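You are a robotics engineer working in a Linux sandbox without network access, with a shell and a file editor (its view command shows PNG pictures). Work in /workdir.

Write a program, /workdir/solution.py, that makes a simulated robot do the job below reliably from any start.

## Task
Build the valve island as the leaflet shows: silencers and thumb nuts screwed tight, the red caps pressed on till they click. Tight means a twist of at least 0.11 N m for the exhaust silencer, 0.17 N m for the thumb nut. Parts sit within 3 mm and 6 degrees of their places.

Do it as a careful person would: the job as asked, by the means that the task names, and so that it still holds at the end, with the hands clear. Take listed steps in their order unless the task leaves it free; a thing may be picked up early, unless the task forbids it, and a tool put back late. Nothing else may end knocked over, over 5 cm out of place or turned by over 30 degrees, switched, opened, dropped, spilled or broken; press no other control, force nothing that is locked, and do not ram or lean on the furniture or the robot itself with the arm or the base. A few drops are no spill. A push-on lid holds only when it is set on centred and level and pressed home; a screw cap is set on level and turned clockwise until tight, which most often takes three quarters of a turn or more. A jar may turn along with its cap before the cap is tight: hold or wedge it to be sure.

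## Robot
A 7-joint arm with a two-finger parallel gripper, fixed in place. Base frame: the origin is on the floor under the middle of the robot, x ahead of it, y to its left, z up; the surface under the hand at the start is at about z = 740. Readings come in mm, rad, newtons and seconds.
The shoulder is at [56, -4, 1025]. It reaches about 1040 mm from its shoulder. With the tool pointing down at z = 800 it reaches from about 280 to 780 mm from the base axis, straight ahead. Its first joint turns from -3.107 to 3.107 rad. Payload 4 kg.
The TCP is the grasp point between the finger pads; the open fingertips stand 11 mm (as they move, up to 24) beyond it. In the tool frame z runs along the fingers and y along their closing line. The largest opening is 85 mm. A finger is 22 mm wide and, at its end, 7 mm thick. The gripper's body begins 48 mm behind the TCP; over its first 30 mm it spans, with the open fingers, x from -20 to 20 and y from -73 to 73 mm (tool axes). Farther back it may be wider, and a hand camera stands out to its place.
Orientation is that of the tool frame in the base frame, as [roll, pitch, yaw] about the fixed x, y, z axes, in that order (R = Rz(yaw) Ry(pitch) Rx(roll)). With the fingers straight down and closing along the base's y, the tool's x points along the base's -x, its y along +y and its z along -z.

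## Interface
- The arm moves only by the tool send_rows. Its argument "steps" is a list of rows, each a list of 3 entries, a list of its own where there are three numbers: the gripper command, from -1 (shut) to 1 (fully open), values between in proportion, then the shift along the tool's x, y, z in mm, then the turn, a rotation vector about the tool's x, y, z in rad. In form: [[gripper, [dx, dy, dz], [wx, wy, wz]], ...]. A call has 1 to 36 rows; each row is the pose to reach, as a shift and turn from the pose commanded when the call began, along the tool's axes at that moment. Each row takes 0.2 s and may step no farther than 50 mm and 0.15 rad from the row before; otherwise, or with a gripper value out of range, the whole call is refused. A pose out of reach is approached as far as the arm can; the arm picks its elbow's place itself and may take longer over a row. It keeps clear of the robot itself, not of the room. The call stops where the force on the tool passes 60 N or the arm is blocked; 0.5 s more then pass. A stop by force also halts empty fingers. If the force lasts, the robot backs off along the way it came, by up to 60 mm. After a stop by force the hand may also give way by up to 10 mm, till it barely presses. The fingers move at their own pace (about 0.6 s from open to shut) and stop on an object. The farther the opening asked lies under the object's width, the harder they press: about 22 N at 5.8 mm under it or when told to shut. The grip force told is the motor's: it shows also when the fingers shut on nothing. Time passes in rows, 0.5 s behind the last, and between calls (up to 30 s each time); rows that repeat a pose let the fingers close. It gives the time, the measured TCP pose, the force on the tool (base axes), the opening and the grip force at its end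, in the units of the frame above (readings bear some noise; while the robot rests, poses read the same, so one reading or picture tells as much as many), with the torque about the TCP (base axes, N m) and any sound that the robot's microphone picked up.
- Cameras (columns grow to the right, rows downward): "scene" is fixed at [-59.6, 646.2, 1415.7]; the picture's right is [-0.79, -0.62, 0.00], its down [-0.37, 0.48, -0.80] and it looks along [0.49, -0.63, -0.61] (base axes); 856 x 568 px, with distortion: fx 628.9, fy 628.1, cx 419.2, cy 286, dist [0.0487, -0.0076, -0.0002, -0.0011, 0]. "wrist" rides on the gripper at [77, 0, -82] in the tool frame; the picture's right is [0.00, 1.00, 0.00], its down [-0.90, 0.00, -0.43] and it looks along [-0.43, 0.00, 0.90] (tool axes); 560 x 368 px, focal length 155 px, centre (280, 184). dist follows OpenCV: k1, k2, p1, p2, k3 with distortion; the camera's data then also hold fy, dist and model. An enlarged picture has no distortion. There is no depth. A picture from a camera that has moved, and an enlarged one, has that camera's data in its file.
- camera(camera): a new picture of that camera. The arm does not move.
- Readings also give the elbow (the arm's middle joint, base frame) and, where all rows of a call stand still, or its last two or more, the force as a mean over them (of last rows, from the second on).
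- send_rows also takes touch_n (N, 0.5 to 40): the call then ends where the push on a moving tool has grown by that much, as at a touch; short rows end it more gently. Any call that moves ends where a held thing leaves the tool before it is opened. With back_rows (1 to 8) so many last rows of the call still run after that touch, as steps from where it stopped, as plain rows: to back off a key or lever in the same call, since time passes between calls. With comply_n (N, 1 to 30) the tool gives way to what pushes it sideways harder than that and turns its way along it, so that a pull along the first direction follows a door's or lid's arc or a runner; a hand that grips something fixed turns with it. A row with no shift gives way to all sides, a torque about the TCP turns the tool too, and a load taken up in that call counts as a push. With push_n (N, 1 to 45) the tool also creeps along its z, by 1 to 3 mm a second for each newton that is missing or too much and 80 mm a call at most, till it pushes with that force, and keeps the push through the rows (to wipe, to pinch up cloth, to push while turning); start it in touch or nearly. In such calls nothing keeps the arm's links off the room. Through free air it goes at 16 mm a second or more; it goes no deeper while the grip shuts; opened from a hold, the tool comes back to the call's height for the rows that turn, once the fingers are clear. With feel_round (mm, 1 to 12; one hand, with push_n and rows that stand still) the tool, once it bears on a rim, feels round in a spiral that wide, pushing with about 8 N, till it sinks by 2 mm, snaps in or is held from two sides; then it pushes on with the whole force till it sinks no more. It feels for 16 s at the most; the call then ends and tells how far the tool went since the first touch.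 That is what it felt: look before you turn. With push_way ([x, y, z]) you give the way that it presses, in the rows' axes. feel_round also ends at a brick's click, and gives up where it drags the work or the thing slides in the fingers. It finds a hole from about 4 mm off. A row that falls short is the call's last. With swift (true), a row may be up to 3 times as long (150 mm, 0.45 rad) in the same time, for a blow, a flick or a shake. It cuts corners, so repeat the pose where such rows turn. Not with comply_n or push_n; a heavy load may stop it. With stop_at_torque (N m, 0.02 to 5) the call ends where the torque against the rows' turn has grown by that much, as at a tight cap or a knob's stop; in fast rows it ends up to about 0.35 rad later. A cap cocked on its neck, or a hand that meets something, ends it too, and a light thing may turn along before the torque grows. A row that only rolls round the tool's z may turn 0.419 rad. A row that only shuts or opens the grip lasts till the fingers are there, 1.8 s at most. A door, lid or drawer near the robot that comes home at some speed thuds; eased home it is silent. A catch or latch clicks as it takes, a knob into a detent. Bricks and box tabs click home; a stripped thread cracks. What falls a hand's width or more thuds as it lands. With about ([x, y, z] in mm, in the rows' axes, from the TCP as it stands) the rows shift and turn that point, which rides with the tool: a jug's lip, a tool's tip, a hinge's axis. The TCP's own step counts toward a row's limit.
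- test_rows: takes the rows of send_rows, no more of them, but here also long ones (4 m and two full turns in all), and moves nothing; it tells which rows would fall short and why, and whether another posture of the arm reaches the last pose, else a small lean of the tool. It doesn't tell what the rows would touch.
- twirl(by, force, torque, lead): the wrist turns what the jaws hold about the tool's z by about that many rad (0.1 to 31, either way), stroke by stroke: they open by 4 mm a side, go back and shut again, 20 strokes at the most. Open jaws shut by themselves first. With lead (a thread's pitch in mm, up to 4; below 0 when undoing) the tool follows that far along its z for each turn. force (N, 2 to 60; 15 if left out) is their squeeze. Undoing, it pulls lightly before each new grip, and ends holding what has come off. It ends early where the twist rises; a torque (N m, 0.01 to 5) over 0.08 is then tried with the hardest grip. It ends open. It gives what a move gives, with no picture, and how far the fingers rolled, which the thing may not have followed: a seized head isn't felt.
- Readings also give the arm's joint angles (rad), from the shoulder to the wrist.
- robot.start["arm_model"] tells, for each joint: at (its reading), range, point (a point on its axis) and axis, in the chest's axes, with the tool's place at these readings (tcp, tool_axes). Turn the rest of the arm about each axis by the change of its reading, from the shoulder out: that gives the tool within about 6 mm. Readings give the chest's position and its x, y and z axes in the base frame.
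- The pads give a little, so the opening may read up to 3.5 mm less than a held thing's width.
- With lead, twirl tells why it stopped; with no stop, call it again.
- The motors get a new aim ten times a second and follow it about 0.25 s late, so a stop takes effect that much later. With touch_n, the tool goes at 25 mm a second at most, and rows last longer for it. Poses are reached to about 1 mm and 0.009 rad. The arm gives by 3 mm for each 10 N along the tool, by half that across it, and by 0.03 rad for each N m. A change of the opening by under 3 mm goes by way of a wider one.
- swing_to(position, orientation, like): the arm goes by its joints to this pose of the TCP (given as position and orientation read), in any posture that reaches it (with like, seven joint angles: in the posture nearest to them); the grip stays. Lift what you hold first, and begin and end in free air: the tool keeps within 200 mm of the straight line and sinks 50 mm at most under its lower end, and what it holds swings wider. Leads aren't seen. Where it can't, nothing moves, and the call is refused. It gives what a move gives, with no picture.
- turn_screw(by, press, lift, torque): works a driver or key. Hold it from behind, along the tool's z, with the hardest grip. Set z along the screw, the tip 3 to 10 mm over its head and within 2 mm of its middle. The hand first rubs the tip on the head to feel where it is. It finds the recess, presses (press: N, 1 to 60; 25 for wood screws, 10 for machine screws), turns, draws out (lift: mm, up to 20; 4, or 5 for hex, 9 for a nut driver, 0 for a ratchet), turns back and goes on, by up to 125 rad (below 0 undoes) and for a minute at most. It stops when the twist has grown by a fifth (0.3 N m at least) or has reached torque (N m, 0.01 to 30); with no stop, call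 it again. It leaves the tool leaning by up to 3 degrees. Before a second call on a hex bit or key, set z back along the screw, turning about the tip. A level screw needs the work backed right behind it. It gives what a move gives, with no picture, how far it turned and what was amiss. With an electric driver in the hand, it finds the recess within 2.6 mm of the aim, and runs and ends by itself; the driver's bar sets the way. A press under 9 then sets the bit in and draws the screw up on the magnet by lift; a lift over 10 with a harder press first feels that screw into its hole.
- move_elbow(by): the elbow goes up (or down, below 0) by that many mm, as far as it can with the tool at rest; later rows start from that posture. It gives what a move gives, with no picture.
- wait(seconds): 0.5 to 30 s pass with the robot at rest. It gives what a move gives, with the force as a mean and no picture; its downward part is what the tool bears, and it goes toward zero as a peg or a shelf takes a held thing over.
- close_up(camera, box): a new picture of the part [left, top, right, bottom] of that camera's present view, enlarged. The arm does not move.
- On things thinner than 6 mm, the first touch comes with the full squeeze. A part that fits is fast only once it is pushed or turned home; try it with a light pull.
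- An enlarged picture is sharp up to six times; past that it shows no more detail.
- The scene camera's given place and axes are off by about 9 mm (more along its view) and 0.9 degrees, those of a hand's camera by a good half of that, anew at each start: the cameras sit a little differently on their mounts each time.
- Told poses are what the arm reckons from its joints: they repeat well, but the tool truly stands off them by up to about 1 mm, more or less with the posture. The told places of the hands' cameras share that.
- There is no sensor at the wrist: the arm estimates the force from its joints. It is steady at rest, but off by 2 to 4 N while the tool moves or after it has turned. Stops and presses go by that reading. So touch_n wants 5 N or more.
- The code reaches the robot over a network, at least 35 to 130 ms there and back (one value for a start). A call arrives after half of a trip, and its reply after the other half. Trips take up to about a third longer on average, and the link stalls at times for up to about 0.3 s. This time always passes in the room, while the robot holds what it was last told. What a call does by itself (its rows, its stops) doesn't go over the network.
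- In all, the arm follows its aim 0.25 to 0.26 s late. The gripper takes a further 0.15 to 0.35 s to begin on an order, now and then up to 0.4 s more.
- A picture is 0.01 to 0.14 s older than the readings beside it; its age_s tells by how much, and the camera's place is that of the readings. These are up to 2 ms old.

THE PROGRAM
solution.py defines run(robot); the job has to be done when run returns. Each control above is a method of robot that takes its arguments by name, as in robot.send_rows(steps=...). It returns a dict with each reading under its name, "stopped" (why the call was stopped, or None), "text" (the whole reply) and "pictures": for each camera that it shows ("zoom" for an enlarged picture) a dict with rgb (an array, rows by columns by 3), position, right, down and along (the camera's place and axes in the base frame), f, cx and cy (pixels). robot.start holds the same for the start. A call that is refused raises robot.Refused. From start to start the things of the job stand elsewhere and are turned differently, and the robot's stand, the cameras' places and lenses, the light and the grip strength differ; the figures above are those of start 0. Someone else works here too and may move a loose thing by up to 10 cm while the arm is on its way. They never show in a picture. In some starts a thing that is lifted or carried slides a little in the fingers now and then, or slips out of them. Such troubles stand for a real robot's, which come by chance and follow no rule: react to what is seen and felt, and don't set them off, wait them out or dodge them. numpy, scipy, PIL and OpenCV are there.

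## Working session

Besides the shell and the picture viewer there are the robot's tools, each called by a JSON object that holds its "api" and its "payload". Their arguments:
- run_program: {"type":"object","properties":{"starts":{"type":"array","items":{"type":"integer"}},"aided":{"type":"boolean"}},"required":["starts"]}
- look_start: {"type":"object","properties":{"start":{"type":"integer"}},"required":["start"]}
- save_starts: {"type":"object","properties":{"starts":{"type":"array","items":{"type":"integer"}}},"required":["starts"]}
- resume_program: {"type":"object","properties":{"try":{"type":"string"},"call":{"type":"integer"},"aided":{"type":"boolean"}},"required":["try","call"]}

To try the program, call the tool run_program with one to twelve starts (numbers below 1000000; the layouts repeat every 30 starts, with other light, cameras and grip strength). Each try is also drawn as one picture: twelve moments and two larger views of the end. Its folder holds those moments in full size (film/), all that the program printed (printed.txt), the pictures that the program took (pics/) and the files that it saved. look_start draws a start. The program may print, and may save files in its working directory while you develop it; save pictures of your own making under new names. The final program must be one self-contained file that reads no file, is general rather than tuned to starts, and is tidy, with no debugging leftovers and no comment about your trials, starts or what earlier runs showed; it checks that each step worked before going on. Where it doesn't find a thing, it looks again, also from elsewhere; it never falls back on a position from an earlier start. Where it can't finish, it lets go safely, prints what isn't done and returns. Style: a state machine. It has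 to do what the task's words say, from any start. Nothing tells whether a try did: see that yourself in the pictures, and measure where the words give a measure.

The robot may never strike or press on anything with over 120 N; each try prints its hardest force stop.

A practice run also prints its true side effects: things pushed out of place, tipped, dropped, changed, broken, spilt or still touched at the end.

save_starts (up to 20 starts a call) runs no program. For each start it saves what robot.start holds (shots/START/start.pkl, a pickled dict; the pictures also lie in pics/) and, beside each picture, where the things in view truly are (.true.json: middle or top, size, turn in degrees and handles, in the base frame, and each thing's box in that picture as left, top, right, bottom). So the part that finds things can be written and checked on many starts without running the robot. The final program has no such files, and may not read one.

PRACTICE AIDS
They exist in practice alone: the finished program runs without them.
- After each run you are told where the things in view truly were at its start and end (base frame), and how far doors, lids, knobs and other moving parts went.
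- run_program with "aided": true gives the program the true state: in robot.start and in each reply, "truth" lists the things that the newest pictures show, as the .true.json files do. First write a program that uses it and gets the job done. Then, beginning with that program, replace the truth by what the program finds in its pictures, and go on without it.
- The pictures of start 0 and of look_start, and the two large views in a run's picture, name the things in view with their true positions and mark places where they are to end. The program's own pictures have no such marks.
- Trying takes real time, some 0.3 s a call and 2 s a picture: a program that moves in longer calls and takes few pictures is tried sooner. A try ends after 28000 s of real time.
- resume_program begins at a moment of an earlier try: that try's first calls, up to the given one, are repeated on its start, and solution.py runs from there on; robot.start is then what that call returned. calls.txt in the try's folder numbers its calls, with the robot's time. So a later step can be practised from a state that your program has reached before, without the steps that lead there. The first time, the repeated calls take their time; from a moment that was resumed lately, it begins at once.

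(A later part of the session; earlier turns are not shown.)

```bash
cd /workdir; cat src/c_view.py src/d_arm.py
```

```text
# ---------------------------------------------------------------- pictures

CAMERA_MOUNT = pose((76.9, 0, -80.85), rot(-0.4453 * Y) @ rot(np.pi / 2 * Z))
WRIST_PICTURE = np.array([560, 368])
WRIST_FOCAL = 155.1
FULL_GAP = 85.0

# hue, half its range (degrees) and least saturation
HUES = {"red": (357, 15, 0.33), "orange": (20, 8, 0.38), "bronze": (39, 11, 0.33),
        "yellow": (48, 9, 0.45), "green": (135, 32, 0.25), "blue": (212, 14, 0.5),
        "slate": (218, 12, 0.24)}


def sample(image, pixels):
    """Bilinear values of an image at an array of pixels (n x m x 2)."""
    pixels = np.clip(pixels, -1e4, 1e4).astype(np.float32)
    return cv2.remap(image, pixels[..., 0], pixels[..., 1], cv2.INTER_LINEAR,
                     borderMode=cv2.BORDER_REPLICATE)


def blur(image, sigma):
    return cv2.GaussianBlur(image, (0, 0), sigma)


def grid(xs, ys):
    return np.dstack(np.meshgrid(xs, ys)).astype(float)


def colour_map(rgb, colour, ground):
    """How far each pixel has a colour, from 0 to 1; ground is the bench's brightness."""
    hue, saturation, value = cv2.split(cv2.cvtColor(rgb, cv2.COLOR_RGB2HSV))
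    if colour == "dark":
        return ramp(value / ground, 0.8, 0.6) * ramp(saturation, 0.45, 0.3)
    if colour == "grey":
        return ramp(value / ground, 0.88, 0.78) * ramp(saturation, 0.3, 0.2)
    if colour == "bright":
        return ramp(value / ground, 1.06, 1.18) * ramp(saturation, 0.25, 0.17)
    middle, width, least = HUES[colour]
    return (ramp(abs((hue - middle + 180) % 360 - 180), width + 2, width - 2)
            * ramp(saturation, least - 0.08, least + 0.08))


class View:
    """A picture with the pose of its camera. Screens are things that may hide a part of it."""

    def __init__(self, picture, correction=np.eye(4), tint=np.ones(3), gap=None):
        self.rgb = (np.asarray(picture["rgb"]) / tint).astype(np.float32)
        axes = np.array([picture["right"], picture["down"], picture["along"]], float).T
        self.told = pose(picture["position"], Rotation.from_matrix(axes).as_matrix())
        self.tool = self.told @ inverse(CAMERA_MOUNT)
        self.focal = picture["f"]
        self.centre = np.array([picture["cx"], picture["cy"]]) - 0.5
        self.screens = [] if gap is None else [(hand_shape(round(gap), False), self.tool)]
        self.pose = self.told @ correction

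    @property
    def eye(self):
        return self.pose[:3, 3]

    def behind(self, things):
        """The same view with more things that screen it."""
        view = copy(self)
        view.screens = self.screens + [(thing.shape, thing.place) for thing in things]
        return view

    def project(self, points):
        local = (points - self.eye) @ self.pose[:3, :3]
        return local[..., :2] / np.maximum(local[..., 2:], 1e-3) * self.focal + self.centre

    def rays(self, pixels):
        return (pixels - self.centre) / self.focal @ self.pose[:3, :2].T + self.pose[:3, 2]

    def on_level(self, point, z):
        """Where the ray through a point meets the level plane at height z."""
        return self.eye + (point - self.eye) * (z - self.eye[2]) / (point[2] - self.eye[2])

    def scale(self, point):
        """Pixels per mm at a point."""
        return self.focal / max((point - self.eye) @ self.pose[:3, 2], 1.0)

    def shows(self, points):
        """Which points are inside the picture and not screened."""
        pixels = self.project(points)
        shown = np.all((pixels >= 1) & (pixels <= np.array(self.rgb.shape[1::-1]) - 2), axis=-1)
        for shape, place in self.screens:
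            back = inverse(place)
            shown[shown] = shape.cast(apply(back, self.eye), apply(back, points[shown]),
                                      grow=0.8)[1] > 1
        return shown

    def resample(self, points):
        """The picture at a regular array of points, and which of them it shows."""
        pixels = self.project(points)
        coarse = points[::3, ::3]
        shown = self.shows(coarse.reshape(-1, 3)).reshape(coarse.shape[:2])
        shown = shown.repeat(3, 0).repeat(3, 1)[:points.shape[0], :points.shape[1]]
        steps = norm(np.diff(pixels, axis=1))[shown[:, 1:]]
        smooth = blur(self.rgb, max(0.4 * np.median(steps), 0.3)) if len(steps) else self.rgb
        return sample(smooth, pixels), shown

    def plan(self, cells, z):
        """The picture as it falls on the cells of a level plane."""
        return self.resample(np.dstack([cells, np.full(cells.shape[:2], z)]))

    def facing(self, point, step, half):
        """The view turned to a point, with pixels of step mm there, and which are valid."""
        view, way = copy(self), point - self.eye
        view.pose = pose(self.eye, rot(bend(self.pose[:3, 2], unit(way))) @ self.pose[:3, :3])
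        view.focal, view.centre = norm(way) / step, np.full(2, float(half))
        cells = grid(np.arange(2 * half + 1), np.arange(2 * half + 1))
        view.rgb, valid = self.resample(self.eye + norm(way) * view.rays(cells))
        return view, valid


class Trace:
    """The edges of a shape as a view should show them."""

    def __init__(self, shape, place, view):
        self.shape, self.place, self.view = shape, place, view
        self.eye = apply(inverse(place), view.eye)
        index, self.rim = shape.outline(self.eye)
        self.local, self.steps = shape.points[index], shape.steps[index]
        self.points = apply(place, self.local)
        self.pixels = view.project(self.points)
        along = view.project(self.points + self.steps @ place[:3, :3].T) - self.pixels
        self.normals = unit(along)[:, ::-1] * (1, -1)
        self.weights = norm(along) * np.where(self.rim, 1.0, 0.5) * shape.shares[index]

    def probes(self, depth, colour):
        """Points on both sides of the silhouettes, whether they have the colour, and weights.

        Of a bright thing only the top is brighter than the bench, so its sides do not count."""
        rim = self.local[self.rim]
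        across = depth * unit(np.cross(rim - self.eye, self.steps[self.rim]))
        points = np.vstack([rim + across, rim - across])
        solid, reach = self.shape.cast(self.eye, points)
        coloured = np.isfinite(reach) & ~self.shape.plain[solid]
        weights = np.tile(self.weights[self.rim], 2)
        if colour == "bright":
            hits = apply(self.place, self.eye + np.minimum(reach, 9)[:, None] * (points - self.eye))
            weights[coloured & (hits[:, 2] < self.shape.heights(self.place)[1] - 1)] *= 0.01
        return apply(self.place, points), coloured, weights

    def match(self, reach):
        """Looks across each edge, up to reach mm, for the edge in the picture."""
        scale = self.view.scale(apply(self.place, self.shape.middle))
        span = max(reach * scale, 1.3)
        step = max(span / 12, 0.35)
        offsets = step * np.arange(-int(span / step) - 3, int(span / step) + 4)
        line = self.pixels[:, None] + offsets[:, None] * self.normals[:, None]
        along = self.normals[:, None, ::-1] * (1, -1) * max(0.4 * scale, 1)
        profile = sum(sample(self.view.rgb, line + k * along) for k in (-1, 0, 1)) / 3
        profile = cv2.GaussianBlur(profile, (5, 1), 1.0)
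        slope = norm(profile[:, 3:-1] - profile[:, 1:-3])
        contrast = norm(profile[:, 4:] - profile[:, :-4]) / (norm(profile[:, 2:-2]) + 40)
        peaks = (slope[:, 1:-1] >= slope[:, :-2]) & (slope[:, 1:-1] > slope[:, 2:])
        appeal = (peaks * np.sqrt(contrast[:, 1:-1])
                  * np.exp(-(offsets[3:-3] / span) ** 2))
        rows, best = np.arange(len(line)), appeal.argmax(axis=1) + 1
        left, top, right = (slope[rows, best + k] for k in (-1, 0, 1))
        self.offsets = offsets[best + 2] + step * (right - left) / (
            2 * np.maximum(2 * top - left - right, 1e-6))
        self.shown = self.view.shows(self.points)
        self.found = (ramp(contrast[rows, best], 0.02, 0.08) * peaks[rows, best - 1]
                      * self.shown)
        self.targets = self.pixels + np.clip(self.offsets, -span, span)[:, None] * self.normals
        self.slack = max(0.25 * span, 0.4)
        return self

    def misses(self, place, view=None):
        """How far the edges of the shape at a pose miss the edges found, in pixels."""
        pixels = (view or self.view).project(apply(place, self.local))
        return np.sum((pixels - self.targets) * self.normals, axis=1)


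def nudge(place, frame, change):
    """A pose shifted and turned by six numbers in the axes of a frame."""
    return frame @ pose(change[:3], rot(change[3:])) @ inverse(frame) @ place


def refine(shape, place, views, give, axes=np.eye(3), reaches=(2.5, 1.5, 0.8, 0.6)):
    """Fits a shape to the edges in the views. Give: how far it may shift and turn (axes)."""
    frame, give = pose(apply(place, shape.middle), axes), np.array(give, float)
    free = np.flatnonzero(give)
    change = np.zeros(6)
    for reach in reaches:
        traces = [Trace(shape, nudge(place, frame, change), view).match(reach) for view in views]
        trust = np.concatenate([t.found * np.minimum(t.weights / 6, 1) for t in traces])
        slack = np.concatenate([np.full(len(t.local), t.slack) for t in traces])

        def misses(change):
            moved = nudge(place, frame, change)
            return np.concatenate([trace.misses(moved) for trace in traces]) / slack

        miss = misses(change)
        slopes = np.array([misses(change + 1e-3 * give * row) - miss
                           for row in np.eye(6)[free]]).T * 1e3
        step = np.zeros(len(free))
        for _ in range(4):
            weighed = slopes.T * trust / (1 + (miss + slopes @ step) ** 2)
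            step = -np.linalg.solve(weighed @ slopes + np.eye(len(free)),
                                    weighed @ miss + change[free] / give[free])
        change[free] += step * give[free]
    return nudge(place, frame, change)


def judge(kind, place, view):
    """A mark from 0 to 1 for a thing being at a pose, and the share of it that is in sight."""
    coarse = max(kind.shape.radius / 120, 1)
    trace = Trace(kind.shape, place, view).match(0.9 * coarse)
    weights = trace.weights * trace.shown
    if weights.sum() < 0.15 * trace.weights.sum():
        return 0.0, 0.0
    scale = view.scale(apply(place, kind.shape.middle))
    near = ramp(abs(trace.offsets) / max(0.7 * coarse * scale, 1), 1.2, 0.6)
    mark = np.average(trace.found * near, weights=weights)
    if kind.colour:
        points, coloured, share = trace.probes(1.8 * coarse, kind.colour)
        share = share * view.shows(points) + 1e-9
        rgb = sample(view.rgb, view.project(points)[None])
        colour = colour_map(rgb, kind.colour, np.median(rgb[0, ~coloured].max(axis=1)) + 1)[0]
        match = (np.average(colour[coloured], weights=share[coloured])
                 - np.average(colour[~coloured], weights=share[~coloured]))
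        if kind.colour not in HUES:
            match = max(match, 0.5 * mark)  # glare can make a top look like the bench
        mark = 0.6 * mark + 0.4 * match
    return mark, weights.sum() / trace.weights.sum()


class Patch:
    """The edges and colours about a point of a view, for trying many poses on them."""

    def __init__(self, view, point, radius, slide):
        self.step = max(radius / 32, 1.0)
        self.slide = int(slide / self.step)
        self.half = int(1.25 * radius / self.step) + self.slide + 4
        self.view, self.valid = view.facing(point, self.step, self.half)
        logs = np.log(blur(self.view.rgb, 0.5) + 15)
        gx, gy = np.gradient(logs, axis=1), np.gradient(logs, axis=0)
        total = np.sqrt(np.sum(gx ** 2 + gy ** 2, axis=2)) + 1e-6
        ridge = ramp(total, 0.03, 0.13) * (total / cv2.dilate(total, np.ones((3, 3)))) ** 2
        self.edges = [blur(ridge * (norm(gx * np.cos(a) + gy * np.sin(a)) / total) ** 6, 0.8)
                      for a in np.arange(8) * np.pi / 8]

    def search(self, kind, places):
        """Slides each pose over the patch to where it fits best. Gives their (mark, pose)."""
        ground = np.median(self.view.rgb.max(axis=2)[self.valid]) + 1
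        colour = colour_map(self.view.rgb, kind.colour, ground) if kind.colour else 0 * self.valid
        layers = (np.array([*self.edges, colour]) * self.valid).astype(np.float32)
        size = 2 * self.slide + 1
        windows = sliding_window_view(layers, (size, size), axis=(1, 2))
        results = []
        for place in places:
            trace = Trace(kind.shape, place, self.view)
            points, coloured, share = trace.probes(1.8 * self.step, kind.colour)
            share = np.where(coloured, share / share[coloured].sum(),
                             -share / share[~coloured].sum())
            layer = np.r_[np.round(heading(trace.normals.T) * 8 / np.pi) % 8, np.full(len(share), 8)]
            pixels = np.vstack([trace.pixels, self.view.project(points)]) - self.slide
            columns, rows = np.clip(np.round(pixels), 0, windows.shape[1] - 1).astype(int).T
            weights = np.r_[1.5 * trace.weights / trace.weights.sum(), 0.7 * share]
            marks = np.tensordot(weights.astype(np.float32),
                                 windows[layer.astype(int), rows, columns], 1)
            best = np.array(np.unravel_index(marks.argmax(), marks.shape))[::-1] - self.slide
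            middle = apply(place, kind.shape.middle)
            ray = self.view.rays(self.view.project(middle) + best)
            moved = self.view.on_level(self.view.eye + ray, middle[2])
            results.append((marks.max(), pose(moved - middle) @ place))
        return results


def ranked(results):
    """The (mark, pose) results, the best first."""
    return sorted(results, key=lambda result: -result[0])


# ---------------------------------------------------------------- the arm

POSE_SCATTER = np.array([0.35, 0.003])  # of the tool about its command: mm, rad
GIVE = 0.6  # of the arm and its servos along the tool, mm per N


def awkward(angles):
    """Whether the wrist is near or past its dead point, where rows may turn it over."""
    return np.sin(np.maximum(angles[..., 5], 0)) * np.cos(angles[..., 4]) < 0.12


class Arm:
    """Moves the tool through poses of the base frame and keeps track of the commanded pose."""

    def __init__(self, robot):
        self.robot = robot
        model, chest = robot.start["arm_model"], np.array(robot.start["chest position"])
        joints = chest + model["point"]
        self.shoulder = np.array([*joints[0, :2], joints[1, 2]])
        self.upper, self.fore = norm(joints[3] - joints[1]), norm(joints[5] - joints[3])
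        self.hand = norm(joints[5] - chest - model["tcp"])
        self.limits = np.array(model["range"])
        self.correction, self.tint = np.eye(4), np.ones(3)
        self.bias, self.pictures = np.zeros(3), 0
        self.opening, self.clicked = FULL_GAP, False
        self.aim, self.doubt = np.eye(4), np.ones(2)
        self.take(robot.start)
        self.seen(robot.start["pictures"]["wrist"])

    # readings

    def take(self, reply, expected=None):
        """Notes a reply; True if the tool is where it was expected.

        Readings scatter about the commanded pose, which is therefore filtered from them."""
        self.reply = reply
        self.gap, self.joints = reply["finger_gap"], np.array(reply["joint angles"])
        self.stopped = reply.get("stopped") or ""
        self.clicked |= any(sound in str(reply.get("heard")) for sound in ("click", "snap"))
        self.force = np.array(reply.get("mean force") or reply["contact_force"])
        self.tool = pose(np.array(reply["position"]) + self.bias,
                         Rotation.from_euler("xyz", reply["orientation"]).as_matrix())
        if expected is None:
            self.aim, self.doubt = self.tool.copy(), 9 * POSE_SCATTER ** 2
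            return False
        off, twist = self.tool[:3, 3] - expected[:3, 3], rotvec(self.tool @ inverse(expected))
        self.doubt += (self.doubt[1] * norm(expected[:3, 3] - self.aim[:3, 3]) ** 2 + 0.002, 1e-7)
        agrees = np.array([norm(off) < 3 + 2 * np.sqrt(self.doubt[0]), norm(twist) < 0.02])
        gain = np.where(agrees, self.doubt / (self.doubt + POSE_SCATTER ** 2), 1)
        self.aim = pose(expected[:3, 3] + gain[0] * off, rot(gain[1] * twist) @ expected[:3, :3])
        self.doubt = gain * POSE_SCATTER ** 2
        if self.stopped:
            self.aim[:3, 3], self.doubt[0] = self.tool[:3, 3], 4.0
        return agrees.all() and not self.stopped

    def seen(self, picture):
        """Makes a view of a hand picture, and keeps the readings in step with its pose."""
        view = View(picture, self.correction, self.tint, self.gap)
        self.pictures += 1
        change = (view.tool[:3, 3] - self.reply["position"] - self.bias) / min(self.pictures, 12)
        self.bias = self.bias + change
        self.aim[:3, 3] += change
        self.tool = view.tool
        return view

    def look(self, point=None, zoom=1.0):
        """A hand picture, enlarged about a point."""
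        if point is None:
            return self.seen(self.robot.camera(camera="wrist")["pictures"]["wrist"])
        local = apply(inverse(self.tool @ CAMERA_MOUNT @ self.correction), point)
        half = WRIST_PICTURE / 2 / zoom
        middle = local[:2] / max(local[2], 1.0) * WRIST_FOCAL + WRIST_PICTURE / 2
        middle = np.clip(middle, half, WRIST_PICTURE - half)
        frame = [int(round(v)) for v in (*(middle - half), *(middle + half))]
        return self.seen(self.robot.close_up(camera="wrist", box=frame)["pictures"]["zoom"])

    # reach

    def wrist(self, tool):
        return (tool[..., :3, 3] - self.hand * tool[..., :3, 2] - self.shoulder).T

    def posture(self, tool):
        """The joint angles, with the elbow up, for a tool pose or for each of many."""
        x, y, z = self.wrist(tool)
        azimuth, radius = np.arctan2(y, x), np.hypot(x, y)
        elbow = np.arccos(np.clip((radius ** 2 + z ** 2 - self.upper ** 2 - self.fore ** 2)
                                  / (2 * self.upper * self.fore), -1, 1))
        pitch = (np.arctan2(radius, z)
                 - np.arctan2(self.fore * np.sin(elbow), self.upper + self.fore * np.cos(elbow)))
        forearm = Rotation.from_euler("ZY", np.stack([azimuth, pitch + elbow], axis=-1))
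        ahead, aside, along = np.moveaxis(forearm.inv().as_matrix() @ tool[..., :3, :3], -2, 0)
        roll = np.arctan(aside.T[2] / (ahead.T[2] + 1e-9))
        flex = np.arctan2(ahead.T[2] * np.cos(roll) + aside.T[2] * np.sin(roll), along.T[2])
        spin = wrap(np.pi - np.arctan2(*(aside.T * np.cos(roll) - ahead.T * np.sin(roll))[:2]))
        return np.stack([azimuth, pitch, 0 * roll, elbow, -roll, flex, spin], axis=-1)

    def reaches(self, tool):
        """Whether the arm takes a tool pose, or each of many, with some room to spare."""
        (x, y, z), angles = self.wrist(tool), self.posture(tool)
        inside = (angles > self.limits[:, 0] + 0.1) & (angles < self.limits[:, 1] - 0.05)
        return (inside.all(axis=-1) & (angles[..., 3] > 0.35) & ((np.hypot(x, y) > 270) | (z > 0))
                & (abs(angles[..., 6]) < 2.7) & (abs(self.spin(tool)) < 2.7))

    def enters(self, tool):
        """Whether the arm reaches a pose and the way in to it."""
        return self.reaches(tool) & self.reaches(tool @ shift(z=-70))

    def outward(self, point):
        return (point - self.shoulder) * (1, 1, 0)

    def spin(self, tool):
        """The tool's yaw against the outward direction; the last joint follows this closely."""
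        yaw = np.arctan2(tool[..., 1, 0] + tool[..., 0, 1], tool[..., 0, 0] - tool[..., 1, 1])
        return wrap(yaw - heading(self.outward(tool[..., :3, 3]).T))

    def arc(self, start, end, count):
        """Poses from start to end round the shoulder, turning the way the last joint allows."""
        def polar(tool):
            way = self.outward(tool[:3, 3])
            lean = rot(-heading(way) * Z) @ bend(-Z, tool[:3, 2])
            return np.r_[heading(way), norm(way), tool[2, 3], self.spin(tool), lean]

        first, last = polar(start), polar(end)
        first[3] = self.joints[6] + wrap(first[3] - self.joints[6])
        poses = []
        for azimuth, radius, z, spin, *lean in np.linspace(first, last, count + 1)[1:]:
            round_ = rot(azimuth * Z)
            x, y, _ = self.shoulder + radius * round_[:, 0]
            poses.append(pointing_down((x, y, z), azimuth + spin, round_ @ lean))
        return poses

    def sweep(self, start, end, finer=1):
        """An arc in steps that a row may take, or finer."""
        poses = [start] + self.arc(start, end, 12)
        steps = [inverse(a) @ b for a, b in zip(poses, poses[1:])]
        rows = 12 * max(max(norm(s[:3, 3]) / 45, norm(rotvec(s)) / 0.14) for s in steps)
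        return self.arc(start, end, finer * int(np.ceil(rows + 1e-6)))

    @staticmethod
    def line(start, end, step):
        """Poses along a straight line, at most step apart."""
        way, twist = end[:3, 3] - start[:3, 3], rotvec(end @ inverse(start))
        count = int(np.ceil(max(norm(way) / step, norm(twist) / 0.12, 1e-6)))
        return [pose(start[:3, 3] + way * t, rot(twist * t) @ start[:3, :3])
                for t in np.linspace(0, 1, count + 1)[1:]]

    # motion

    def rows(self, poses):
        local = [inverse(self.aim) @ target for target in poses]
        grip = float(np.clip(2 * self.opening / FULL_GAP - 1, -1, 1))
        return [[grip, p[:3, 3].tolist(), rotvec(p).tolist()] for p in local]

    def follow(self, poses, **options):
        """Goes through the poses; True if nothing stopped the move."""
        while poses:
            too_far = [norm(rotvec(inverse(self.aim) @ p)) > 2.9 for p in poses[:36]]
            count = (too_far + [True]).index(True)
            reply = self.robot.send_rows(steps=self.rows(poses[:count]), **options)
            if not self.take(reply, poses[count - 1]):
                return False
            poses = poses[count:]
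        return True

    def go(self, poses):
        """Goes through the poses, and makes up for a small miss at the end."""
        if self.follow(poses):
            return
        near = norm(self.tool[:3, 3] - poses[-1][:3, 3]) < 15 and norm(self.force) < 10
        if self.stopped or not near or not self.straight(poses[-1]):
            raise Trouble(self.stopped or "the arm fell short")

    def straight(self, target, step=20.0, **options):
        return self.follow(self.line(self.aim, target, step), **options)

    def swing_to(self, target, like):
        """Goes by the joints to a pose in free air, in a posture like that for another pose."""
        self.take(self.robot.swing_to(
            position=(target[:3, 3] - self.bias).tolist(), like=self.posture(like).tolist(),
            orientation=Rotation.from_matrix(target[:3, :3]).as_euler("xyz").tolist()))
        if self.stopped:
            raise Trouble(self.stopped)

    def grip(self, opening):
        self.opening = opening
        self.follow([self.aim])

    def push(self, force, rows=8, **options):
        """Presses along the tool with a force."""
        self.take(self.robot.send_rows(steps=self.rows([self.aim] * rows), push_n=force, **options))

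    def ease(self):
        """Takes most of the push off what the tool bears on."""
        bearing = -self.force @ self.tool[:3, 2]
        if bearing > 6:
            self.follow([self.aim @ shift(z=-GIVE * (bearing - 3))])

    def twirl(self, angle, **options):
        """Turns a part in strokes; gives the twist that it ended at, or 0 if it turned freely."""
        self.take(self.robot.twirl(by=float(angle), **options))
        self.opening = self.gap
        told = re.search(r"about ([\d.]+) N m", self.stopped)
        return float(told[1]) if told else options["torque"] * ("rose to" in self.stopped)

    def raise_elbow(self):
        if abs(self.joints[2]) > 0.35:
            self.take(self.robot.move_elbow(by=200), self.aim)
```

```bash
cd /workdir; cat src/e_find.py src/f_bench.py
```

```text
# ---------------------------------------------------------------- finding things

GOOD_MARK, SURE_MARK = 0.62, 0.82


def pocket_pattern(yaw, step):
    """The manifold's dark pocket frames and rings in plan, and the area that they lie in."""
    cells = grid(*[np.arange(-100, 100.1, 0.5)] * 2) @ rot(yaw * Z)[:2, :2]
    x, y = cells[..., 0], abs(cells[..., 1])
    across = abs((x + 17.5) % 35 - 17.5)
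    frames = (across < 14) & (y < 30) & ~((across < 10.5) & (y < 26.5))
    rings = (np.hypot(across, (y + 7) % 14 - 7) < 4.4) & (y < 21)
    every = slice(None, None, int(2 * step))
    pattern = blur(((frames | rings) & (abs(x) < 87.5)).astype(np.float32), 1.4 * step)
    area = ((abs(x) < 92) & (y < 34)).astype(np.float32)[every, every]
    pattern = (pattern[every, every] - pattern[every, every][area > 0].mean()) * area
    return pattern / np.sqrt(np.sum(pattern ** 2)), area


def spot_manifold(view, near, reach, yaws, step):
    """The best (mark, pose) of the pocket pattern about a point, up to a half turn."""
    span = np.arange(-reach - 100, reach + 100, step)
    cells = grid(span, span) + near[:2]
    rgb, shown = view.plan(cells, near[2] + 2)
    grey = np.log(rgb[..., 1] + 10)
    grey = (blur(grey, 15 / step) - grey) * shown
    found = []
    for yaw in yaws:
        pattern, area = pocket_pattern(yaw, step)
        energy = np.maximum(cv2.matchTemplate(grey ** 2, area, cv2.TM_CCORR), 0)
        marks = cv2.matchTemplate(grey, pattern, cv2.TM_CCORR) / np.sqrt(energy + 12 / step ** 2)
        _, mark, _, (column, row) = cv2.minMaxLoc(marks)
        found.append((mark, shift(*cells[row, column] + 100, near[2]) @ turn(yaw * Z)))
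    return ranked(found)[0]


def trace_rings(view, guess):
    """The manifold's rings as found in a close view, or None if not all of them are there."""
    yaws = heading(guess[:, 0]) + np.radians(np.arange(-6, 6.1, 1.5))
    for rise in (0, -8, 8, -16, 16):
        _, found = spot_manifold(view, guess[:3, 3] + rise * Z, 60, yaws, 1.0)
        for slip in (0, -35, 35, -70, 70):
            place = refine(RINGS, found @ shift(slip), [view], (3, 3, 8, 0.02, 0.02, 0.02),
                           reaches=(4, 3, 2, 1, 0.6))
            trace = Trace(RINGS, place, view).match(0.6)
            hits, rows = trace.found * (abs(trace.offsets) < 1.1), np.round(trace.local[:, 0] / 35)
            if all(hits[rows == row].mean() > 0.6 for row in np.unique(rows)):
                return trace
    return None


def calibrate(traces):
    """The hand camera's true pose on its mount, the manifold's pose, and the worst misfit.

    The arm's own pose is a little off in each view, so each view may give a little."""
    def small(numbers):
        return pose(numbers[:3], rot(numbers[3:6] / 400))

    def manifold(numbers):
        return shift(*numbers[6:9]) @ first @ turn(numbers[9] / 400 * Z)

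    def misses(numbers):
        rows = [numbers[:6] / 5, numbers[10:] / 0.4]
        for trace, error in zip(traces, numbers[10:].reshape(-1, 6)):
            view = copy(trace.view)
            view.pose = view.told @ small(numbers) @ small(error)
            rows.append(trace.found * trace.misses(manifold(numbers), view) / 0.4)
        return np.concatenate(rows)

    first = pose(traces[0].place[:3, 3], rot(heading(traces[0].place[:, 0]) * Z))
    numbers = least_squares(misses, np.zeros(10 + 6 * len(traces))).x
    return small(numbers), manifold(numbers), abs(numbers[10:]).max()


def colour_cast(view):
    """The tint of what is grey in a view."""
    pixels = view.rgb.reshape(-1, 3) + 1
    grey = pixels[np.ptp(pixels, axis=1) < 0.3 * pixels.max(axis=1)]
    return np.median(grey / grey.mean(axis=1, keepdims=True), axis=0)


def facing_front(place, views):
    """The manifold's pose or its half turn, whichever has the ports and studs where seen."""
    marks = Kind("ports and studs", None, loose=False, shape=Shape(
        *[spot(6, 0, at) for at in PORTS], *MANIFOLD.shape.solids[-2:]))
    return max((place, place @ turn(np.pi * Z)),
               key=lambda guess: sum(np.prod(judge(marks, guess, view)) for view in views))


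BLOB_SIZES = {"red": 5, "bronze": 7, "dark": 7, "green": 11, "orange": 11, "bright": 11, "blue": 9,
              "grey": 16}


def blobs(view, middle, reach, sizes, step=2.0):
    """The (colour, point) of each blob of about its colour's size on a level plane."""
    span = np.arange(-reach, reach, step)
    cells = grid(span, span) + middle[:2]
    rgb, shown = view.plan(cells, middle[2])
    if not shown.any():
        return []
    value = np.where(shown, rgb.max(axis=2), np.median(rgb.max(axis=2)[shown]))
    ground = cv2.medianBlur(np.clip(value, 1, 255).astype(np.uint8), 45)
    found = []
    for colour, size in sizes.items():
        layer = (colour_map(rgb, colour, ground) * shown).astype(np.float32)
        layer = cv2.morphologyEx(layer, cv2.MORPH_OPEN, np.ones((4, 4)))
        response = blur(layer, size / step) - blur(layer, 3 * size / step)
        peaks = (response > 0.16) & (response == cv2.dilate(response, np.ones((11, 11))))
        found += [(response[row, column] + (colour == "blue") - (colour == "grey"), colour,
                   np.r_[cells[row, column], middle[2]]) for row, column in np.argwhere(peaks)]
    return [blob[1:] for blob in sorted(found, key=lambda blob: -blob[0])]


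def marked(kind, place, views):
    """The mark over several views; it is less for a thing that none of them shows well."""
    places = [place] if len(views) == 1 else [
        refine(kind.shape, place, [view], (0.4, 0.4, 0.4, 0, 0, 0), reaches=(1.5, 0.8))
        for view in views]
    marks, shares = np.array([judge(kind, *pair) for pair in zip(places, views)]).T
    enough = 0.6 if kind.loose else 0.3
    return marks @ shares / max(shares.sum(), 1e-6) * min(shares.max() / enough, 1)


def settle(kind, place, views, reaches=(3, 2, 1.3, 0.8)):
    """Fits a thing that lies on a level surface."""
    size = max(kind.shape.radius / 60, 1)
    spin = 0 if kind.round and abs(place[2, 2]) > 0.99 else 0.2
    place = refine(kind.shape, place, views, (3 * size, 3 * size, 0, 0, 0, spin),
                   reaches=size * np.array(reaches))
    return Thing(kind, place, marked(kind, place, views))


def identify(views, point, kinds, floors):
    """The thing that best explains a blob of the first view, or None."""
    found = []
    for kind in kinds:
        patch = Patch(views[0], point, kind.shape.radius, max(0.8 * kind.shape.radius, 14))
        tops = []
        for rest, floor in product(kind.rests, floors):
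            height = apply(rest, kind.shape.middle)[2]
            if height < 60:
                x, y, _ = views[0].on_level(point, floor + height)
                tops += ranked(patch.search(kind, [shift(x, y, floor) @ turn(yaw * Z) @ rest
                                                   for yaw in kind.yaws(rest)]))[:2]
        tops = ranked(tops)
        found += [settle(kind, place, views) for mark, place in tops[:6]
                  if mark > max(0.75 * tops[0][0], 0.45)]
    return max(found, key=lambda thing: thing.mark + 0.05 * thing.upright, default=None)


def clumps(views, colour, middle):
    """The points above a spot at which all the views show a colour that no screen accounts for."""
    span = np.arange(-130, 131, 4)
    points = middle + np.array(list(product(span, span, range(6, 110, 4)))).reshape(len(span), -1, 3)
    votes = 1.0
    for view in views:
        layer = colour_map(view.rgb, colour, np.median(view.rgb.max(axis=2)) + 1).astype(np.float32)
        for shape, place in view.screens:
            for solid in shape.solids:
                corners = np.clip(view.project(apply(place, solid.corners)), -1e4, 1e4)
                cv2.fillConvexPoly(layer, cv2.convexHull(np.int32(corners)), 0)
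        layer = blur(layer, 0.7 * BLOB_SIZES[colour] * view.scale(middle))
        votes = votes * (0.1 + sample(layer, view.project(points)))
    votes, points = votes.ravel(), points.reshape(-1, 3)
    for _ in range(3):
        if votes.max() > 0.3 ** len(views):
            point = points[votes.argmax()]
            votes[norm((points - point) * (1, 1, 0.4)) < 25] = 0
            yield point


def crossing(views, points):
    """The point nearest to the rays of the views through their points."""
    rays = [unit(point - view.eye) for view, point in zip(views, points)]
    across = [np.eye(3) - np.outer(ray, ray) for ray in rays]
    return np.linalg.solve(sum(across), sum(a @ view.eye for a, view in zip(across, views)))


def identify_askew(views, point, kind):
    """Things of a kind near a point, turned in any way, as the views show them; the best first."""
    def matched(places):
        for fits in zip(*(patch.search(kind, places) for patch in patches)):
            middle = crossing(views, [apply(place, shape.middle) for _, place in fits])
            yield (sum(mark for mark, _ in fits),
                   pose(middle, fits[0][1][:3, :3]) @ pose(-shape.middle))

    def turned(place, centre, vectors):
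        return [place @ pose(centre) @ turn(vector) @ pose(-centre) for vector in vectors]

    def fitted(places):
        places = [refine(shape, place, views, (3, 3, 5, 0.2, 0.2, 0.2),
                         reaches=(3 * size, 2 * size, 2, 1.3, 0.8)) for place in places]
        return [(marked(kind, place, views), place) for place in places]

    shape, size, chance = kind.shape, max(kind.shape.radius / 40, 1), np.random.default_rng(0)
    patches = [Patch(view, point, shape.radius, 0.7 * shape.radius + 4) for view in views]
    vectors = [*Rotation.random(300 if kind.round else 2000, random_state=0).as_rotvec(),
               *(rotvec(turn(yaw * Z) @ rest) for rest in kind.rests for yaw in kind.yaws(rest))]
    places = turned(pose(point - shape.middle), shape.middle, vectors)
    found = ranked(matched([place for _, place in ranked(patches[0].search(kind, places))[:200]]))
    for spread in (0.15, 0.08, 0.04) if kind is BAR else ():
        found = ranked(found + list(matched([
            other for _, place in found[:10]
            for other in turned(place, shape.middle, chance.normal(0, spread, (20, 3)) * (4, 1, 1))])))
    found = ranked(fitted([place for _, place in found[:12]]))
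    vectors = np.pi * np.array([X / 4, X / 2, -X / 4, X, Y, Z])
    found += fitted(turned(found[0][1], shape.solids[0].corners.mean(axis=0), vectors))
    return [Thing(kind, place, mark) for mark, place in ranked(found)]


def find_large(kind, views, points, yaws, floor):
    """A large thing near one of the points, or None. Its picture changes as it is shifted."""
    found = []
    for view, point in product(views, points):
        place = shift(*point[:2], floor) @ turn(np.median(yaws) * Z)
        for slide in (130, 50):
            middle = apply(place, kind.shape.middle)
            if not view.shows(apply(place, kind.shape.points)).mean() > 0.3:
                break
            turned = [pose((*middle[:2], floor), rot(yaw * Z)) @ shift(*-kind.shape.middle[:2])
                      for yaw in yaws]
            _, place = ranked(Patch(view, middle, kind.shape.radius, slide).search(kind, turned))[0]
        else:
            found.append(settle(kind, place, views, (4, 2.5, 1.5, 0.8, 0.5)))
    best = max(found, key=lambda thing: thing.mark, default=None)
    return best if best and best.mark > 0.33 else None


def fit_in_hand(shape, place, view):
    """Fits a held part that is very nearly at a pose."""
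    return refine(shape, place, [view], (0.6, 0.3, 0.6, 0, 0.01, 0), view.tool[:3, :3],
                  (1.0, 0.7, 0.6))


def find_in_hand(kind, expected, view):
    """The pose of a held part, which may have slid or turned between the pads, or None."""
    axes = view.tool[:3, :3]
    place = fit_in_hand(kind.shape, expected, view)
    mark = judge(kind, place, view)[0]
    if mark > 0.75:
        return place
    frame = pose(apply(expected, kind.shape.middle), axes)
    tries = [nudge(expected, frame, np.array([x, 0, z, 0, angle, 0]))
             for x, z, angle in product((-5, 0, 5), (-4, 0, 4, 8), (-0.4, -0.2, 0, 0.2, 0.4))]
    fits = [refine(kind.shape, guess, [view], (3, 0.3, 3, 0, 0.15, 0), axes) for guess in tries]
    other = fit_in_hand(kind.shape, max(fits, key=lambda fit: judge(kind, fit, view)[0]), view)
    if judge(kind, other, view)[0] > max(mark + 0.08, GOOD_MARK):
        return other
    return place if mark > 0.5 else None


def find_seated(thing, views):
    """A part on its seat as the views show it; it may stand higher or lower than thought."""
    spin = 0 if thing.kind.round else 0.02
    fits = [refine(thing.shape, shift(z=rise) @ thing.place, views, (0.4, 0.4, 3, 0.02, 0.02, spin))
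            for rise in (0, -3, 3, 7)]
    return max((Thing(thing.kind, fit, marked(thing.kind, fit, views)) for fit in fits),
               key=lambda seen: seen.mark)


# ---------------------------------------------------------------- the bench

WORK_AREA = np.array([(-610, -235), (590, 440)])  # searched, about the manifold


class Bench:
    """What is known to be on the bench."""

    def __init__(self, frame):
        self.frame = frame  # on the manifold, with y away from the robot
        self.manifold = Thing(MANIFOLD, frame)
        self.scenery, self.fitted, self.loose = [], [], []

    @property
    def level(self):
        return self.frame[2, 3] - MANIFOLD_HEIGHT

    def things(self, but=None):
        return [thing for thing in (self.manifold, *self.scenery, *self.fitted, *self.loose)
                if thing is not but]

    def parts(self, kind):
        return [thing for thing in self.loose if thing.kind is kind]

    def at(self, x, y, z=0.0):
        """A point given along and across the manifold, and above the bench."""
        return apply(self.frame, (x, y, z - MANIFOLD_HEIGHT))

    def covers(self, point, margin=0):
        local = apply(inverse(self.frame), point)[:2]
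        return np.all(local > WORK_AREA[0] - margin) and np.all(local < WORK_AREA[1] + margin)

    def floor(self, point):
        """The height of the bench or of the tray's floor under a point."""
        return self.level + TRAY_FLOOR * any(
            thing.kind is TRAY and np.all(abs(apply(inverse(thing.place), point)[:2]) < (117, 142))
            for thing in self.scenery)

    def screens(self, but=None):
        """The things whose outlines are known well enough to tell what they hide."""
        return [thing for thing in self.things(but) if thing.kind not in (TRAY, *STRAYS.values())]

    def screened(self, views, point, but=None):
        """The views that show a point, each behind the things that may hide it."""
        near = [thing for thing in self.screens(but)
                if norm(thing.middle - point) < thing.shape.radius + 150]
        return [view.behind(near) for view in views if view.shows(point[None])[0]]

    def find_scenery(self, views):
        """Finds the tray, the bin and the leaflet; True if all are known."""
        yaws = heading(self.frame[:, 0]) + np.radians(np.arange(-24, 25, 4))
        for kind in (TRAY, BIN, LEAFLET):
            if not any(thing.kind is kind for thing in self.scenery):
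                if kind is LEAFLET:
                    points = [self.at(x, y) for x in (-180, 0, 180) for y in (200, 300)]
                else:
                    points = [point for view in views for _, point in blobs(
                        view, self.at(0, 100, 10), 800, {kind.colour: 50}, step=12.0)[:2]
                        if self.covers(point)]
                looks = TRAY_OUTLINE if kind is TRAY else kind
                thing = find_large(looks, views, points, yaws, self.level)
                self.scenery += [Thing(kind, thing.place, thing.mark)] if thing else []
        return len(self.scenery) == 3

    def update(self, view, middle, reach):
        """Checks the loose things about a point against a view, and adds new ones."""
        for thing in list(self.loose):
            if (norm(thing.middle[:2] - middle[:2]) < reach and thing.kind is not REST
                    and thing in self.loose):
                self.check(thing, [view])
        self.discover(view, middle, reach)

    def discover(self, view, middle, reach):
        """Adds the things that a view shows about a point."""
        plane = np.r_[middle[:2], self.level + TRAY_FLOOR + 1]
        for colour, point in blobs(view.behind(self.screens()), plane, reach, BLOB_SIZES):
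            if self.covers(point, 30) and view.behind(self.screens()).shows(point[None])[0]:
                self.explain(colour, point, view)

    def check(self, thing, views, afresh=False):
        """Follows a thing that a view shows well; asks again what it is, if that is in doubt."""
        views = self.screened(views, thing.middle, but=thing)
        if not views or views[0].shows(apply(thing.place, thing.shape.points[::5])).mean() < 0.7:
            return
        seen = thing if thing.kind in STRAYS.values() else settle(thing.kind, thing.place, views)
        if afresh or seen.mark < SURE_MARK:
            other = self.identify(thing.kind.colour, thing.middle, views)
            seen = other if other and other.mark > seen.mark + 0.03 else seen
        self.loose.remove(thing)
        if seen.mark > GOOD_MARK and seen.kind is thing.kind:
            thing.place, thing.mark = seen.place, seen.mark
            self.add(thing)
        elif seen.mark > GOOD_MARK:
            self.add(seen)

    def identify(self, colour, point, views):
        floors = [self.floor(point)] + [self.level + BAR_REST] * (colour == BAR.colour)
        return identify(views, point, [kind for kind in (*PARTS, HOLDER) if kind.colour == colour],
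                        floors)

    def explain(self, colour, point, view):
        """Adds the thing that a blob is, if it is one."""
        views, floor = self.screened([view], point), self.floor(point)
        thing = self.identify(colour, point, views) if views else None
        if thing and thing.mark > GOOD_MARK:
            self.add(thing)
        elif colour in STRAYS and (colour != BAR.colour or floor == self.level):
            x, y, _ = view.on_level(point, floor + 12)
            if self.clearances(STRAYS[colour].shape, shift(x, y, floor + 10)).min() > 0:
                self.add(Thing(STRAYS[colour], shift(x, y, floor), 0.0))

    def find_askew(self, kind, views, middle):
        """Looks about a point for a part that leans on something or lies on top of it."""
        alike = [thing for thing in self.screens() if thing.kind.colour == kind.colour]
        for point in clumps([view.behind(alike) for view in views], kind.colour, middle):
            near = self.screened(views, point)
            if len(near) > 1 and self.covers(point):
                for thing in identify_askew(near, point, kind):
                    if thing.mark > GOOD_MARK and self.add(thing):
                        return

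    def add(self, thing):
        """Notes a thing, unless a surer one takes up the same room; True if it did."""
        clashes = [other for other in self.things() if other.kind not in (REST, TRAY, LEAFLET, BIN)
                   and gap_between(thing.shape, thing.place, other.shape, other.place)
                   < -2 - POCKET_DEPTH * (other.kind is MANIFOLD)]
        if self.covers(thing.middle) and all(
                other in self.loose and other.mark < thing.mark for other in clashes):
            self.loose = [other for other in self.loose if other not in clashes] + [thing]
            if thing.kind is BAR and abs(thing.place[2, 3] - self.level - BAR_REST) < 3:
                self.add_rest(Thing(REST, shift(z=-BAR_REST) @ thing.place))
        return thing in self.loose

    def add_rest(self, rest):
        """Notes the rest under the bar, unless it is known to be elsewhere."""
        if all(norm(known.middle - rest.middle) < 8 for known in self.parts(REST)):
            self.loose = [rest] + [
                other for other in self.loose if other.kind is BAR or other.kind is not REST
                and gap_between(rest.shape, rest.place, other.shape, other.place) > -4]

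    def intruders(self):
        """The loose parts that lie on the manifold or rise over it close by."""
        return [thing for thing in self.loose if thing.kind in PARTS
                and thing.shape.heights(thing.place)[1] > self.frame[2, 3]
                and gap_between(thing.shape, thing.place, MANIFOLD.shape, self.frame) < 20
                + 60 * (thing.middle[2] > self.frame[2, 3] + 10)]

    def clearances(self, shape, place, but=None):
        """How far a shape at a pose stays from each thing that is near it."""
        middle = apply(place, shape.middle)
        low = shape.heights(place)[0]
        return np.array([gap_between(shape, place, thing.shape, thing.place)
                         for thing in self.things(but)
                         if norm(thing.middle - middle) < thing.shape.radius + shape.radius + 30
                         and thing.shape.heights(thing.place)[1] > low - 30] + [30.0])


def gap_between(first, first_place, second, second_place):
    """The gap between two shapes, up to 30 mm; below 0 if they overlap."""
    gap, relative = 30.0, inverse(first_place) @ second_place
    for shape, other, change in ((first, second, relative), (second, first, inverse(relative))):
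        points = apply(change, other.points)
        points = points[np.all(abs(points - shape.middle) < shape.half + gap, axis=1)]
        gap = min(gap, shape.distance(points).min()) if len(points) else gap
    return gap
```

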